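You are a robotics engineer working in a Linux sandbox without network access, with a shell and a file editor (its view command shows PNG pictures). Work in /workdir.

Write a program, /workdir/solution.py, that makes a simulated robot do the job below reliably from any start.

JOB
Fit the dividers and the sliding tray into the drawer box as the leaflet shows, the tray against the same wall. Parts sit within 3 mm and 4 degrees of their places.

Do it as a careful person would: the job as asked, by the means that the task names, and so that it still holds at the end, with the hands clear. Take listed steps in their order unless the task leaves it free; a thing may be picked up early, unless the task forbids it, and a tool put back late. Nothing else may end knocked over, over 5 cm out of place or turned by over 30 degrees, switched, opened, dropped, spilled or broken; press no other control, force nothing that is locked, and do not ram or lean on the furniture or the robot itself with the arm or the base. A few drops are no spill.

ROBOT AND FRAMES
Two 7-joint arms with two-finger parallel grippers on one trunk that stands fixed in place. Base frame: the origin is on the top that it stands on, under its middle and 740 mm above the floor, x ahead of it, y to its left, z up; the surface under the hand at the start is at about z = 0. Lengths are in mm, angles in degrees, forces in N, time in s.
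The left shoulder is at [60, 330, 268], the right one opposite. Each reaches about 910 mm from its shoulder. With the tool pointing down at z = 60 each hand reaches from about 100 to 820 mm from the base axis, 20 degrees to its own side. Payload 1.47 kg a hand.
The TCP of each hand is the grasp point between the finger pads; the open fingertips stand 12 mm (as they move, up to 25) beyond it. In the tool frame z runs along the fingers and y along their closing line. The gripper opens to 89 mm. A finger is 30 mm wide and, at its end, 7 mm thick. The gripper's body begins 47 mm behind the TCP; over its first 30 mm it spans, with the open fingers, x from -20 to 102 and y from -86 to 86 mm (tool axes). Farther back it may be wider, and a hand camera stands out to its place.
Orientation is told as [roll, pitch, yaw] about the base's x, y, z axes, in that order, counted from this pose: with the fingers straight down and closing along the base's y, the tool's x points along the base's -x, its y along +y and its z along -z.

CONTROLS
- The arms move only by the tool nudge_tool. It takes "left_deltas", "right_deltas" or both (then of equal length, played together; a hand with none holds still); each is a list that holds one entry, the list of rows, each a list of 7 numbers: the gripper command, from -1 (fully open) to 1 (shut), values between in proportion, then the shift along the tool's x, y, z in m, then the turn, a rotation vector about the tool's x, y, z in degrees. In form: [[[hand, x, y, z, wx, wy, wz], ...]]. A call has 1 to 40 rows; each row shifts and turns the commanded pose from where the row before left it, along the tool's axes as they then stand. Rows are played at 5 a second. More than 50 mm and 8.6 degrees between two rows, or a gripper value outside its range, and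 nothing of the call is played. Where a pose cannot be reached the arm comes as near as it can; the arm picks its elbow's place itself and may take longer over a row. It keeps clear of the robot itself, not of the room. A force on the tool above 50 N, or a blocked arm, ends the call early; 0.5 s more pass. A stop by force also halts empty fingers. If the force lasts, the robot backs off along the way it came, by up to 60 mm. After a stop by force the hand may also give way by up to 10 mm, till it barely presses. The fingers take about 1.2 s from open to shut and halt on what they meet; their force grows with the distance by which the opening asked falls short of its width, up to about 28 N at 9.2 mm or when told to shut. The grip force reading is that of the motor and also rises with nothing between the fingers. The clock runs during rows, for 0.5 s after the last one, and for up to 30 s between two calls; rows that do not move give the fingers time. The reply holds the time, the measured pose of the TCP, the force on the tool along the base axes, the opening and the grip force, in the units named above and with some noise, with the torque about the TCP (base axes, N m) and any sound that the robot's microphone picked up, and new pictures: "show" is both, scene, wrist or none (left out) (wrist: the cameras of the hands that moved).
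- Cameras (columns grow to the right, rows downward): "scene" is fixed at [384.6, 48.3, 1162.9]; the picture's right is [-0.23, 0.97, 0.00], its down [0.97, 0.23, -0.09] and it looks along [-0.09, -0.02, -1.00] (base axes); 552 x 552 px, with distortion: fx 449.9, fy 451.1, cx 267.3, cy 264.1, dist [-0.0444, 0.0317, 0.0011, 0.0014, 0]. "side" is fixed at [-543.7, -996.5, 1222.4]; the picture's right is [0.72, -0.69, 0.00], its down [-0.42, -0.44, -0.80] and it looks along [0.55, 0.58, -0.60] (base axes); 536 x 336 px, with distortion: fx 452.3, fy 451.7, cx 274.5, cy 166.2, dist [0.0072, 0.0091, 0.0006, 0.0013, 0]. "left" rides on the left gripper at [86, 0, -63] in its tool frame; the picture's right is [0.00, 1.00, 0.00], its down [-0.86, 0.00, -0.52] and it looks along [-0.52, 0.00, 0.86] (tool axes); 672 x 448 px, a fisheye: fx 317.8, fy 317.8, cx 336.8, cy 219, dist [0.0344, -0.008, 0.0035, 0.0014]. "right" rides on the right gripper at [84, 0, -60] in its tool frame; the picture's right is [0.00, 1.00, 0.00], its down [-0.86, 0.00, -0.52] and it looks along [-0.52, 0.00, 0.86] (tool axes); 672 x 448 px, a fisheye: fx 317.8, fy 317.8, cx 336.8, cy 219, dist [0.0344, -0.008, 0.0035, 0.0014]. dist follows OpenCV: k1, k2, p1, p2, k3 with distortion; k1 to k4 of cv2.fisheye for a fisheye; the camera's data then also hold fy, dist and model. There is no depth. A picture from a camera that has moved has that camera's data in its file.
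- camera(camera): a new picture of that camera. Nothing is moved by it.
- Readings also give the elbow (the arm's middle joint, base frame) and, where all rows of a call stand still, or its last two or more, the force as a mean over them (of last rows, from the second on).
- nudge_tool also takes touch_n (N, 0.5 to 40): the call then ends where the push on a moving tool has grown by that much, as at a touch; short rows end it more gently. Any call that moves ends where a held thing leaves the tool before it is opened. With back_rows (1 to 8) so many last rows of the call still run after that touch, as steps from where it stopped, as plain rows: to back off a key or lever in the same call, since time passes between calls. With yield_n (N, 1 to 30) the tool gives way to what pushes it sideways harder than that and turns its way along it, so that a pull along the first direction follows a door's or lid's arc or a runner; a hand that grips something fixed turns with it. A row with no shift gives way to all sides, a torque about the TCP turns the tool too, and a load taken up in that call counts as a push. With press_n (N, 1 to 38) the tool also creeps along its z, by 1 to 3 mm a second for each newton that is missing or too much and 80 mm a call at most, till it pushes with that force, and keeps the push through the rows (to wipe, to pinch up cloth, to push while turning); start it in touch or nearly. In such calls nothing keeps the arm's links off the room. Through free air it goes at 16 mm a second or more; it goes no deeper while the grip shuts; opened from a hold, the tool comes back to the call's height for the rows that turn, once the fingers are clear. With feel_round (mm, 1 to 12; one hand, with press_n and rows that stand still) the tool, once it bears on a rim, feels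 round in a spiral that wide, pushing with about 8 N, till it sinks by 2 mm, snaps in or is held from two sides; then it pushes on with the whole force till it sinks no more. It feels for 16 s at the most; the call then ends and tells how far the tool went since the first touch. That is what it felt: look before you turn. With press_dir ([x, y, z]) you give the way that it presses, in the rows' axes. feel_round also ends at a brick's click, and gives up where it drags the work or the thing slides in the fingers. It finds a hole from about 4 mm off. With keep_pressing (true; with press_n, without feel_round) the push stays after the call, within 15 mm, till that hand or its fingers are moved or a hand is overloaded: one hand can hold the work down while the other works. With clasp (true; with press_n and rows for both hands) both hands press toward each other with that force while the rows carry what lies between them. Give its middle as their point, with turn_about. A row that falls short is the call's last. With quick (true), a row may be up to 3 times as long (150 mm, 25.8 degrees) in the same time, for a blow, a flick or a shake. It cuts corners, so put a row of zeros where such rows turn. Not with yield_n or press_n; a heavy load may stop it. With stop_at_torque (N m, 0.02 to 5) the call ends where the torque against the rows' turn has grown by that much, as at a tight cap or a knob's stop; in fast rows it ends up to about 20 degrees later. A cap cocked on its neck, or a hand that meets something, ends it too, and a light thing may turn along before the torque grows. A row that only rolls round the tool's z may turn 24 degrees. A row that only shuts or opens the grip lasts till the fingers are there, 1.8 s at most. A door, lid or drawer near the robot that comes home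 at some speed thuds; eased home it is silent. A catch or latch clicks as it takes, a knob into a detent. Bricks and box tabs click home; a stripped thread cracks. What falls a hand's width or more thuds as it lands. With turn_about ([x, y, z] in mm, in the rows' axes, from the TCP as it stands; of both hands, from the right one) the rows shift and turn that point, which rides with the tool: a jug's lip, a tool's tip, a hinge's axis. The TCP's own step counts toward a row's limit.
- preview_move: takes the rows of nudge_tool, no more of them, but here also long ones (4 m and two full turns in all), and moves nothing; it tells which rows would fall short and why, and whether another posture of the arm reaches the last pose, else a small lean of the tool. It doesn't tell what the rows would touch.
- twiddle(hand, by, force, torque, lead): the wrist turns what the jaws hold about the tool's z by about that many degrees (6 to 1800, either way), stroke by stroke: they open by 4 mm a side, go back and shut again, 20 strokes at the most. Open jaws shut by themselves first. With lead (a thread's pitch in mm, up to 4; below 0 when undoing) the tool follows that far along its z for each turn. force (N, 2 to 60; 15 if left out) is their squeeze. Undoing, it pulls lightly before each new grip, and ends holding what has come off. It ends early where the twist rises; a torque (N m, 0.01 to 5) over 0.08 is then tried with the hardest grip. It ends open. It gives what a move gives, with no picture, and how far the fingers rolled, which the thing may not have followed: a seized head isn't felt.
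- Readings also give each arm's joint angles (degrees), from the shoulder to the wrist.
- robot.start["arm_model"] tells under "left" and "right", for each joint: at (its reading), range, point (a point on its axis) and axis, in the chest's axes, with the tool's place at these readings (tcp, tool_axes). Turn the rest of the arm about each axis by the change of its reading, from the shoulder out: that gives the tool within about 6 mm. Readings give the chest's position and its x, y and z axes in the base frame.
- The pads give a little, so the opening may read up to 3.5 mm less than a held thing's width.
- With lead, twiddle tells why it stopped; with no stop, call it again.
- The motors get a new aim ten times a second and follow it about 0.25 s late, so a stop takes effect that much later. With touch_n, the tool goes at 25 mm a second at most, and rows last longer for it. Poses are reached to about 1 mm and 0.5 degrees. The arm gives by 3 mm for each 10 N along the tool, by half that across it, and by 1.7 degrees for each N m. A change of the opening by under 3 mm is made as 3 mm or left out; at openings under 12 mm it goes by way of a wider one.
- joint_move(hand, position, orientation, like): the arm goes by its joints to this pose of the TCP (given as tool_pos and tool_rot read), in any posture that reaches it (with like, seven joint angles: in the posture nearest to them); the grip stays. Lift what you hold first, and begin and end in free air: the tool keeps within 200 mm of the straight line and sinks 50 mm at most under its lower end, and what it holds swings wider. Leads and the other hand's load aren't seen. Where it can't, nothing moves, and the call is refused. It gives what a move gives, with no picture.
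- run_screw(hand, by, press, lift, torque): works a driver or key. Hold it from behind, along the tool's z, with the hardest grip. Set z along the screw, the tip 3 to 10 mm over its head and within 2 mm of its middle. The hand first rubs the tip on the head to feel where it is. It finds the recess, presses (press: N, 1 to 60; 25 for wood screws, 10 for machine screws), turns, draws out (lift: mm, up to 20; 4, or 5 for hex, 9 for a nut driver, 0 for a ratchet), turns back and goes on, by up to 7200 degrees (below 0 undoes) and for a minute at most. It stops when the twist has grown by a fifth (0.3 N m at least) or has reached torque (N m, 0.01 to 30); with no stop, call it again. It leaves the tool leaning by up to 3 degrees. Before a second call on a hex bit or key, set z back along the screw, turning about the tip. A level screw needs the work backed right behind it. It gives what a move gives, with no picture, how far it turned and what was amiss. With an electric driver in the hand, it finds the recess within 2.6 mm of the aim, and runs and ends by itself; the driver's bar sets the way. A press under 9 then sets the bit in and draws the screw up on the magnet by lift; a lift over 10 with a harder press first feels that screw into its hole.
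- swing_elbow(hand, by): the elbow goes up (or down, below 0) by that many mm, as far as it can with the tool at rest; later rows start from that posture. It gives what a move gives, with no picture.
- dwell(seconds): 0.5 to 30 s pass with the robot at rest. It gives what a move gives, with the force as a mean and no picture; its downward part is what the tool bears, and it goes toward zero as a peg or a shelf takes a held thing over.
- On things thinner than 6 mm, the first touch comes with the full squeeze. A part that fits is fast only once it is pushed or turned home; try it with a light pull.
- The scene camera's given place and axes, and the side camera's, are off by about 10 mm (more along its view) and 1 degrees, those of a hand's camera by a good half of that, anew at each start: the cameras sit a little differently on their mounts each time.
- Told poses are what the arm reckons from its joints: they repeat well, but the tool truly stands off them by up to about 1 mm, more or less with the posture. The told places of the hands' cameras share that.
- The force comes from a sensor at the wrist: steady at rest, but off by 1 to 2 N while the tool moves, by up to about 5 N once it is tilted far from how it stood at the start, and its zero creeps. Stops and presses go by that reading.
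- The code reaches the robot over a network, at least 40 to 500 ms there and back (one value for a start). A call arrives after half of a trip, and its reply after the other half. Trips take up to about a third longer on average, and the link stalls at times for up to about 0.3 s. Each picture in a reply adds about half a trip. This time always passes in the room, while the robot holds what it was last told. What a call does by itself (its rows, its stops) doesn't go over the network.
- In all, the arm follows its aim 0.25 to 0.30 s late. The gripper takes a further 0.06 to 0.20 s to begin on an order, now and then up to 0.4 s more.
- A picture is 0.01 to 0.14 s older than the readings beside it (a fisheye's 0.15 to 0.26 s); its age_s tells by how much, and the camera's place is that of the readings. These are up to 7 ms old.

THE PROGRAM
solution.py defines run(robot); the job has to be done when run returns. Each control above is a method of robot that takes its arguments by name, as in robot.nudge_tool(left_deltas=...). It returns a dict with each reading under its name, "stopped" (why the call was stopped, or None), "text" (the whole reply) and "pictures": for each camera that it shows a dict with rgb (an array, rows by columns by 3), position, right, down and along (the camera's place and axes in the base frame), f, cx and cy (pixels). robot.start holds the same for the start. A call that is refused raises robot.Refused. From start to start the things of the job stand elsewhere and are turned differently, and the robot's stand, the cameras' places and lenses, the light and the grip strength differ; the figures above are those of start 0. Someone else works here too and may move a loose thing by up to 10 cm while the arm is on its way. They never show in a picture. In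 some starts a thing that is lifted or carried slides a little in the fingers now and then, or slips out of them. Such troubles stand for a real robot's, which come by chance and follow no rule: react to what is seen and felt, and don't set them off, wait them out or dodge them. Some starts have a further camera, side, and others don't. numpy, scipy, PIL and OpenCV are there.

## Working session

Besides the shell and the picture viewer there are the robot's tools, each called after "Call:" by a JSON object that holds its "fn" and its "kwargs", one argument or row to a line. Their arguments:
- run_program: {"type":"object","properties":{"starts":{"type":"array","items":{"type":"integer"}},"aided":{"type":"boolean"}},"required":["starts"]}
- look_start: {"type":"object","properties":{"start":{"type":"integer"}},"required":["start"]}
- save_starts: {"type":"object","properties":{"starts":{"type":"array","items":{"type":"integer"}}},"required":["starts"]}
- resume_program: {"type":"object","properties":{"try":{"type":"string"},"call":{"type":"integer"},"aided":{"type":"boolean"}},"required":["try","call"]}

Start 0 reads:
clock: 0.0
left_tool_pos: [386.9, 446.6, 332.1]
left_tool_rot: [0.0, 0.0, 0.0]
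left_force: [0.0, 0.0, 0.0]
left_torque: [0.0, 0.0, 0.0]
left_finger_gap: 88.8
left_grasp_force: 0.1
left_joint angles: [-45.8, -27.7, 20.3, 124.2, 9.3, 82.0, 151.0]
left_elbow: [8.8, 251.0, 549.9]
right_tool_pos: [319.4, -26.8, 381.0]
right_tool_rot: [0.0, 0.0, 0.0]
right_force: [0.0, 0.0, 0.0]
right_torque: [0.0, 0.0, 0.0]
right_finger_gap: 88.8
right_grasp_force: 0.0
right_joint angles: [43.6, -14.5, 4.9, 106.9, 1.2, 87.6, -131.7]
right_elbow: [40.0, -343.1, 564.9]
chest position: [-0.0, 0.1, 268.0]
chest axes: [[1.0, 0.0, 0.0], [0.0, 1.0, 0.0], [0.0, 0.0, 1.0]]
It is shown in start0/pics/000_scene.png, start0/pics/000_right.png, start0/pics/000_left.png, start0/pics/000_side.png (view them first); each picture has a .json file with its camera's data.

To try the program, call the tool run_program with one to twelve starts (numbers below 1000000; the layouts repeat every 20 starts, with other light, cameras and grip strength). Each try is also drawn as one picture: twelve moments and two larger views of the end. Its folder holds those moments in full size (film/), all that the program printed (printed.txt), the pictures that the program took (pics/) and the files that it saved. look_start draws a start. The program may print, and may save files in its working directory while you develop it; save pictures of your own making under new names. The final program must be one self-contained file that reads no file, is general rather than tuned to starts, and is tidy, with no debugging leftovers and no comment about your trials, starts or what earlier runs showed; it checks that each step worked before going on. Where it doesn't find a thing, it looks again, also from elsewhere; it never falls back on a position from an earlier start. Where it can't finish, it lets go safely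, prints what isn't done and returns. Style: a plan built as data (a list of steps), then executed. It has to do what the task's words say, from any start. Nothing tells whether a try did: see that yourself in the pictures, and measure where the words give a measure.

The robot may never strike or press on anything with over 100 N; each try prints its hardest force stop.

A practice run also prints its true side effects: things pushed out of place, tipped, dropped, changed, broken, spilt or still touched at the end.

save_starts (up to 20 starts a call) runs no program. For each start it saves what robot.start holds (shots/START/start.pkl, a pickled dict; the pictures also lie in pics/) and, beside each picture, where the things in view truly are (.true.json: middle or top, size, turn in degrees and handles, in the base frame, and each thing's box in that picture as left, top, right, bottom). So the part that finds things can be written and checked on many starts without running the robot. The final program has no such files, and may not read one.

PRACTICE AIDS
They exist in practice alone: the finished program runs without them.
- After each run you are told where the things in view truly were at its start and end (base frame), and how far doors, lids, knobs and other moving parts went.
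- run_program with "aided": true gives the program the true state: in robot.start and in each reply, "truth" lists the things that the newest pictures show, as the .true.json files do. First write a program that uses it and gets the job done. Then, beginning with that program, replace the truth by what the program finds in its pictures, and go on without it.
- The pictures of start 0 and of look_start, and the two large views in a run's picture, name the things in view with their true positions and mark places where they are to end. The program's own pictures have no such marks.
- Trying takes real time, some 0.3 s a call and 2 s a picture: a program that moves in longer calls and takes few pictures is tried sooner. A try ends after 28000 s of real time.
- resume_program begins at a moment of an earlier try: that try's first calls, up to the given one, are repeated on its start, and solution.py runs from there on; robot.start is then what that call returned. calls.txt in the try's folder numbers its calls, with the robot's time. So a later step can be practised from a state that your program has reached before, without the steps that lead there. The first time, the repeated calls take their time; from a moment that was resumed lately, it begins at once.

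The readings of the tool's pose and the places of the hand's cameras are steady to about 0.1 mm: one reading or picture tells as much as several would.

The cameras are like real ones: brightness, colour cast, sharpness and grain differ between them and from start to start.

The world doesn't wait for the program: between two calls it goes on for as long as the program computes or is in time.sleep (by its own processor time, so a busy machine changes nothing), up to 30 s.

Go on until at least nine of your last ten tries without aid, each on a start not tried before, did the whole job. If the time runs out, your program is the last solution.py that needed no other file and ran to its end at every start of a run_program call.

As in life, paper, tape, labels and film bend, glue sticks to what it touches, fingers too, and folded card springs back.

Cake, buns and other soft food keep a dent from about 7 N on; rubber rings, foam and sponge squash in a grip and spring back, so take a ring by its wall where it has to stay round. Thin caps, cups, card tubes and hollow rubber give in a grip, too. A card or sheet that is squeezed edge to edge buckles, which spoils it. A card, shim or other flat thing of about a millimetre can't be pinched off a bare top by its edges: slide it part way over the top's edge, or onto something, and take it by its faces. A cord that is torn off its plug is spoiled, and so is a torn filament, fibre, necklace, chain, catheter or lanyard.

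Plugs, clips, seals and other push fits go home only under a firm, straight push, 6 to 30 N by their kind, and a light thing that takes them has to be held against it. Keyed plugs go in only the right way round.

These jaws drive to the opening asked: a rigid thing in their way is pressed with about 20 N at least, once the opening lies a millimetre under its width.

```bash
cd /workdir; ls -laR . | head -60; cat start0/pics/*.json
```

```text
.:
total 16
drwxr-xr-x  4 agent agent 4096 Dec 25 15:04 .
drwxr-xr-x 22 root  root  4096 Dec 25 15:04 ..
drwxr-xr-x  2 agent agent 4096 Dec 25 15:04 pics
drwxr-xr-x  3 agent agent 4096 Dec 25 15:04 start0

./pics:
total 8
drwxr-xr-x 2 agent agent 4096 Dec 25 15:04 .
drwxr-xr-x 4 agent agent 4096 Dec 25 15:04 ..

./start0:
total 12
drwxr-xr-x 3 agent agent 4096 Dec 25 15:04 .
drwxr-xr-x 4 agent agent 4096 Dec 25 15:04 ..
drwxr-xr-x 2 agent agent 4096 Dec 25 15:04 pics

./start0/pics:
total 1592
drwxr-xr-x 2 agent agent   4096 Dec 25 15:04 .
drwxr-xr-x 3 agent agent   4096 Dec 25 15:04 ..
-rw-r--r-- 1 agent agent    261 Jan  1  1970 000_left.json
-rw-r--r-- 1 agent agent 379170 Jan  1  1970 000_left.png
-rw-r--r-- 1 agent agent    263 Jan  1  1970 000_right.json
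-rw-r--r-- 1 agent agent 417497 Jan  1  1970 000_right.png
-rw-r--r-- 1 agent agent    273 Jan  1  1970 000_scene.json
-rw-r--r-- 1 agent agent 477166 Jan  1  1970 000_scene.png
-rw-r--r-- 1 agent agent    274 Jan  1  1970 000_side.json
-rw-r--r-- 1 agent agent 326341 Jan  1  1970 000_side.png
{"position": [301.4, 446.7, 395.9], "right": [-0.0003, 1.0, 0.0005], "down": [0.856, -0.0, 0.517], "along": [0.517, 0.0006, -0.856], "f": 317.8, "cx": 336.8, "cy": 219.0, "fy": 317.8, "dist": [0.0344, -0.008, 0.0035, 0.0014], "model": "fisheye", "age_s": 0.182}{"position": [234.8, -26.4, 441.9], "right": [-0.0002, 1.0, 0.0001], "down": [0.856, 0.0002, 0.5169], "along": [0.5169, 0.0002, -0.856], "f": 317.8, "cx": 336.8, "cy": 219.0, "fy": 317.8, "dist": [0.0344, -0.008, 0.0035, 0.0014], "model": "fisheye", "age_s": 0.2}{"position": [384.6, 48.3, 1162.9], "right": [-0.2294, 0.9733, 0.0], "down": [0.9696, 0.2285, -0.0876], "along": [-0.0852, -0.0201, -0.9962], "f": 449.9, "cx": 267.3, "cy": 264.1, "fy": 451.1, "dist": [-0.0444, 0.0317, 0.0011, 0.0014, 0], "model": "radial", "age_s": 0.029}{"position": [-543.7, -996.5, 1222.4], "right": [0.7231, -0.6907, 0.0], "down": [-0.4173, -0.4369, -0.7968], "along": [0.5504, 0.5762, -0.6042], "f": 452.3, "cx": 274.5, "cy": 166.2, "fy": 451.7, "dist": [0.0072, 0.0091, 0.0006, 0.0013, 0], "model": "radial", "age_s": 0.03}
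```

View /workdir/start0/pics/000_scene.png

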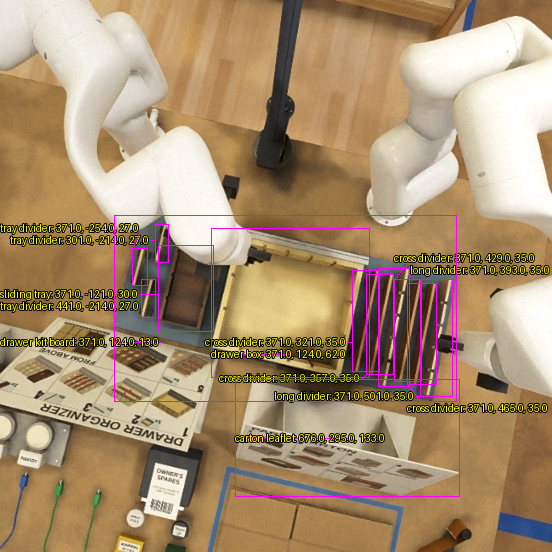

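View /workdir/start0/pics/000_right.png

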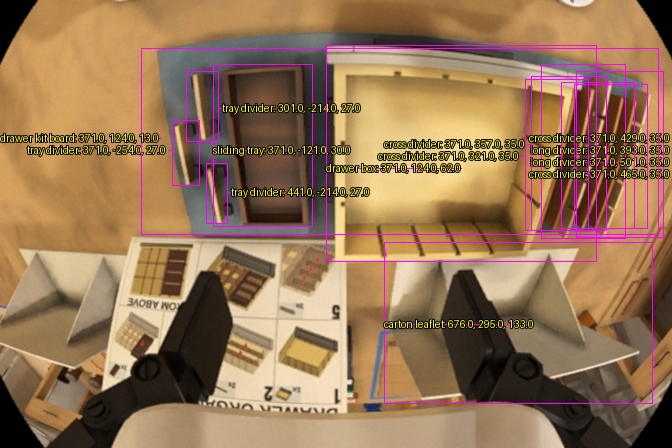

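View /workdir/start0/pics/000_left.png

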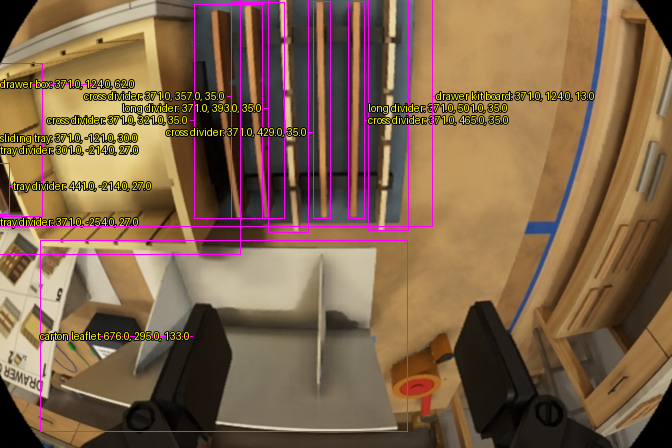

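View /workdir/start0/pics/000_side.png

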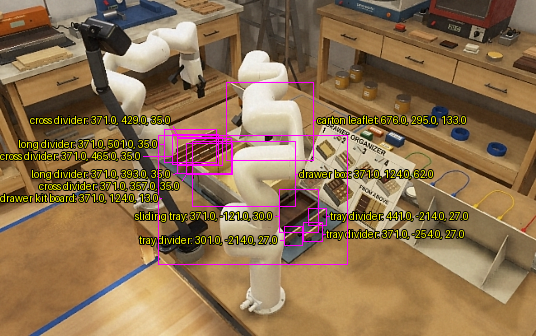

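Call:
{"fn": "save_starts", "kwargs": {
  "starts": [0,1,2,3,4,5,6,7,8,9,10,11,12,13,14,15,16,17,18,19]
}}

```text
shots/0: start.pkl, pics/000_scene.true.json, pics/000_right.true.json, pics/000_left.true.json, pics/000_side.true.json
shots/1: start.pkl, pics/000_scene.true.json, pics/000_right.true.json, pics/000_left.true.json, pics/000_side.true.json
shots/2: start.pkl, pics/000_scene.true.json, pics/000_right.true.json, pics/000_left.true.json, pics/000_side.true.json
shots/3: start.pkl, pics/000_scene.true.json, pics/000_right.true.json, pics/000_left.true.json, pics/000_side.true.json
shots/4: start.pkl, pics/000_scene.true.json, pics/000_right.true.json, pics/000_left.true.json, pics/000_side.true.json
shots/5: start.pkl, pics/000_scene.true.json, pics/000_right.true.json, pics/000_left.true.json, pics/000_side.true.json
shots/6: start.pkl, pics/000_scene.true.json, pics/000_right.true.json, pics/000_left.true.json, pics/000_side.true.json
shots/7: start.pkl, pics/000_scene.true.json, pics/000_right.true.json, pics/000_left.true.json, pics/000_side.true.json
shots/8: start.pkl, pics/000_scene.true.json, pics/000_right.true.json, pics/000_left.true.json, pics/000_side.true.json
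shots/9: start.pkl, pics/000_scene.true.json, pics/000_right.true.json, pics/000_left.true.json, pics/000_side.true.json
shots/10: start.pkl, pics/000_scene.true.json, pics/000_right.true.json, pics/000_left.true.json, pics/000_side.true.json
shots/11: start.pkl, pics/000_scene.true.json, pics/000_right.true.json, pics/000_left.true.json, pics/000_side.true.json
shots/12: start.pkl, pics/000_scene.true.json, pics/000_right.true.json, pics/000_left.true.json, pics/000_side.true.json
shots/13: start.pkl, pics/000_scene.true.json, pics/000_right.true.json, pics/000_left.true.json, pics/000_side.true.json
shots/14: start.pkl, pics/000_scene.true.json, pics/000_right.true.json, pics/000_left.true.json, pics/000_side.true.json
shots/15: start.pkl, pics/000_scene.true.json, pics/000_right.true.json, pics/000_left.true.json, pics/000_side.true.json
shots/16: start.pkl, pics/000_scene.true.json, pics/000_right.true.json, pics/000_left.true.json, pics/000_side.true.json
shots/17: start.pkl, pics/000_scene.true.json, pics/000_right.true.json, pics/000_left.true.json, pics/000_side.true.json
shots/18: start.pkl, pics/000_scene.true.json, pics/000_right.true.json, pics/000_left.true.json, pics/000_side.true.json
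shots/19: start.pkl, pics/000_scene.true.json, pics/000_right.true.json, pics/000_left.true.json, pics/000_side.true.json
```

```bash
cd /workdir; nproc; free -g; python3 -c "import cv2, scipy, numpy, sys; print(cv2.__version__, scipy.__version__, numpy.__version__, sys.version)"; pip list 2>/dev/null
```

```text
2
               total        used        free      shared  buff/cache   available
Mem:               3           0           3           0           0           3
Swap:              0           0           0
4.12.0 1.16.1 2.3.5 3.13.15 (main, Aug  5 2026, 12:25:43) [GCC 15.3.0]
```

```bash
cd /workdir; ls shots/0 shots/0/pics; cat shots/0/pics/000_scene.true.json; echo; python3 -c "
import pickle
d=pickle.load(open('shots/0/start.pkl','rb'))
for k,v in d.items():
    if k=='pictures':
        for c,p in v.items():
            print(c,{kk:(vv if kk!='rgb' else vv.shape) for kk,vv in p.items()})
    else: print(k,':',v)
"
```

```text
shots/0:
pics
start.pkl

shots/0/pics:
000_left.json
000_left.png
000_left.true.json
000_right.json
000_right.png
000_right.true.json
000_scene.json
000_scene.png
000_scene.true.json
000_side.json
000_side.png
000_side.true.json
{"time_s": 0.0, "things": [{"name": "long divider", "centre": [371.0, 393.0, 35.0], "size": [288.0, 6.0, 45.0], "yaw": 0.0, "tilt": 0, "foot_top_z": [12.0, 57.0], "box": [378, 268, 409, 386]}, {"name": "long divider", "centre": [371.0, 501.0, 35.0], "size": [288.0, 6.0, 45.0], "yaw": 0.0, "tilt": 0, "foot_top_z": [12.0, 57.0], "box": [420, 279, 452, 396]}, {"name": "cross divider", "centre": [371.0, 321.0, 35.0], "size": [248.0, 6.0, 45.0], "yaw": 0.0, "tilt": 0, "foot_top_z": [12.0, 57.0], "box": [352, 270, 379, 371]}, {"name": "cross divider", "centre": [371.0, 357.0, 35.0], "size": [248.0, 6.0, 45.0],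 "yaw": 0.0, "tilt": 0, "foot_top_z": [12.0, 57.0], "box": [366, 274, 393, 374]}, {"name": "cross divider", "centre": [371.0, 429.0, 35.0], "size": [248.0, 6.0, 45.0], "yaw": 0.0, "tilt": 0, "foot_top_z": [12.0, 57.0], "box": [394, 279, 421, 381]}, {"name": "cross divider", "centre": [371.0, 465.0, 35.0], "size": [248.0, 6.0, 45.0], "yaw": 0.0, "tilt": 0, "foot_top_z": [12.0, 57.0], "box": [407, 283, 436, 384]}, {"name": "sliding tray", "centre": [371.0, -121.0, 30.0], "size": [104.0, 234.0, 36.0], "yaw": -90.0, "tilt": 0, "foot_top_z": [12.0, 48.0], "box": [158, 245, 213, 331]}, {"name": "tray divider", "centre": [301.0, -214.0, 27.0], "size": [93.0, 6.0, 30.0], "yaw": 0.0, "tilt": 0, "foot_top_z": [12.0, 42.0], "box": [155, 224, 168, 262]}, {"name": "tray divider", "centre": [441.0, -214.0, 27.0], "size": [93.0, 6.0, 30.0], "yaw": 0.0, "tilt": 0, "foot_top_z": [12.0, 42.0], "box": [141, 279, 155, 317]}, {"name": "tray divider", "centre": [371.0, -254.0, 27.0], "size": [93.0, 6.0, 30.0], "yaw": 0.0, "tilt": 0, "foot_top_z": [12.0, 42.0], "box": [132, 248, 147, 285]}, {"name": "drawer box", "centre": [371.0, 124.0, 62.0], "size": [320.0, 283.0, 100.0], "yaw": -90.0, "tilt": 0, "foot_top_z": [12.0, 112.0], "box": [211, 228, 369, 377]}, {"name": "drawer kit board", "centre": [371.0, 124.0, 13.0], "size": [820.0, 320.0, 26.0], "yaw": -90.0, "tilt": 0, "foot_top_z": [0.0, 26.0], "box": [114, 215, 456, 401]}, {"name": "carton leaflet", "centre": [676.0, 295.0, 133.0], "size": [420.0, 193.0, 265.0], "yaw": 90.0, "tilt": 0, "foot_top_z": [0.0, 265.0], "box": [235, 379, 459, 496]}]}
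stopped : None
text : clock: 0.0
left_tool_pos: [386.9, 446.6, 332.1]
left_tool_rot: [0.0, 0.0, 0.0]
left_force: [0.0, 0.0, 0.0]
left_torque: [0.0, 0.0, 0.0]
left_finger_gap: 88.8
left_grasp_force: 0.1
left_joint angles: [-45.8, -27.7, 20.3, 124.2, 9.3, 82.0, 151.0]
left_elbow: [8.8, 251.0, 549.9]
right_tool_pos: [319.4, -26.8, 381.0]
right_tool_rot: [0.0, 0.0, 0.0]
right_force: [0.0, 0.0, 0.0]
right_torque: [0.0, 0.0, 0.0]
right_finger_gap: 88.8
right_grasp_force: 0.0
right_joint angles: [43.6, -14.5, 4.9, 106.9, 1.2, 87.6, -131.7]
right_elbow: [40.0, -343.1, 564.9]
chest position: [-0.0, 0.1, 268.0]
chest axes: [[1.0, 0.0, 0.0], [0.0, 1.0, 0.0], [0.0, 0.0, 1.0]]
clock : 0.0
left_tool_pos : [386.9, 446.6, 332.1]
left_tool_rot : [0.0, 0.0, 0.0]
left_force : [0.0, 0.0, 0.0]
left_torque : [0.0, 0.0, 0.0]
left_finger_gap : 88.8
left_grasp_force : 0.1
left_joint angles : [-45.8, -27.7, 20.3, 124.2, 9.3, 82.0, 151.0]
left_elbow : [8.8, 251.0, 549.9]
right_tool_pos : [319.4, -26.8, 381.0]
right_tool_rot : [0.0, 0.0, 0.0]
right_force : [0.0, 0.0, 0.0]
right_torque : [0.0, 0.0, 0.0]
right_finger_gap : 88.8
right_grasp_force : 0.0
right_joint angles : [43.6, -14.5, 4.9, 106.9, 1.2, 87.6, -131.7]
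right_elbow : [40.0, -343.1, 564.9]
chest position : [-0.0, 0.1, 268.0]
chest axes : [[1.0, 0.0, 0.0], [0.0, 1.0, 0.0], [0.0, 0.0, 1.0]]
scene {'position': array([ 384.6,   48.3, 1162.9]), 'right': array([-0.2294,  0.9733,  0.    ]), 'down': array([ 0.9696,  0.2285, -0.0876]), 'along': array([-0.0852, -0.0201, -0.9962]), 'f': 449.9, 'cx': 267.3, 'cy': 264.1, 'fy': 451.1, 'dist': array([-0.0444,  0.0317,  0.0011,  0.0014,  0.    ]), 'model': 'radial', 'age_s': 0.029, 'rgb': (552, 552, 3)}
right {'position': array([234.8, -26.4, 441.9]), 'right': array([-2.e-04,  1.e+00,  1.e-04]), 'down': array([8.560e-01, 2.000e-04, 5.169e-01]), 'along': array([ 5.169e-01,  2.000e-04, -8.560e-01]), 'f': 317.8, 'cx': 336.8, 'cy': 219.0, 'fy': 317.8, 'dist': array([ 0.0344, -0.008 ,  0.0035,  0.0014]), 'model': 'fisheye', 'age_s': 0.2, 'rgb': (448, 672, 3)}
left {'position': array([301.4, 446.7, 395.9]), 'right': array([-3.e-04,  1.e+00,  5.e-04]), 'down': array([ 0.856, -0.   ,  0.517]), 'along': array([ 5.17e-01,  6.00e-04, -8.56e-01]), 'f': 317.8, 'cx': 336.8, 'cy': 219.0, 'fy': 317.8, 'dist': array([ 0.0344, -0.008 ,  0.0035,  0.0014]), 'model': 'fisheye', 'age_s': 0.182, 'rgb': (448, 672, 3)}
side {'position': array([-543.7, -996.5, 1222.4]), 'right': array([ 0.7231, -0.6907,  0.    ]), 'down': array([-0.4173, -0.4369, -0.7968]), 'along': array([ 0.5504,  0.5762, -0.6042]), 'f': 452.3, 'cx': 274.5, 'cy': 166.2, 'fy': 451.7, 'dist': array([0.0072, 0.0091, 0.0006, 0.0013, 0.    ]), 'model': 'radial', 'age_s': 0.03, 'rgb': (336, 536, 3)}
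arm_model : {'left': {'at': [-45.83, -27.68, 20.26, 124.25, 9.34, 82.05, 150.95], 'range': [[-175.0, 175.0], [-116.0, 118.0], [-175.0, 175.0], [-3.0, 181.0], [-175.0, 175.0], [-95.0, 178.0], [-175.0, 175.0]], 'point': [[60.0, 330.0, 0.0], [60.0, 330.0, 0.0], [-34.8, 232.4, 259.5], [8.6, 251.0, 282.4], [320.5, 409.8, 310.8], [320.5, 409.8, 310.8], [387.0, 446.7, 213.8]], 'axis': [[0.0, 0.0, -1.0], [-0.7173, 0.6967, 0.0], [0.3236, 0.3332, -0.8856], [-0.4593, 0.8736, 0.1608], [-0.8659, -0.4807, 0.1381], [-0.4854, 0.8743, 0.0002], [-0.0001, -0.0002, 1.0]], 'slides': [False, False, False, False, False, False, False], 'tcp': [387.0, 446.7, 64.0], 'tool_axes': [[-1.0, 0.0002, -0.0001], [0.0002, 1.0, 0.0002], [0.0001, 0.0002, -1.0]]}, 'right': {'at': [43.61, -14.53, 4.91, 106.89, 1.23, 87.59, -131.68], 'range': [[-175.0, 175.0], [-116.0, 118.0], [-175.0, 175.0], [-3.0, 181.0], [-175.0, 175.0], [-95.0, 178.0], [-175.0, 175.0]], 'point': [[60.0, -330.0, 0.0], [60.0, -330.0, 0.0], [6.8, -380.7, 283.7], [40.3, -342.5, 296.8], [268.9, -83.5, 359.8], [268.9, -83.5, 359.8], [319.4, -26.7, 262.8]], 'axis': [[0.0, 0.0, 1.0], [-0.6897, 0.7241, 0.0], [-0.1817, -0.173, 0.968], [-0.7472, 0.6643, -0.0215], [0.6645, 0.7461, -0.0421], [-0.7467, 0.6651, 0.0], [0.0, 0.0, -1.0]], 'slides': [False, False, False, False, False, False, False], 'tcp': [319.4, -26.7, 113.0], 'tool_axes': [[-1.0, 0.0002, 0.0], [0.0002, 1.0, 0.0], [0.0, 0.0, -1.0]]}}
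```

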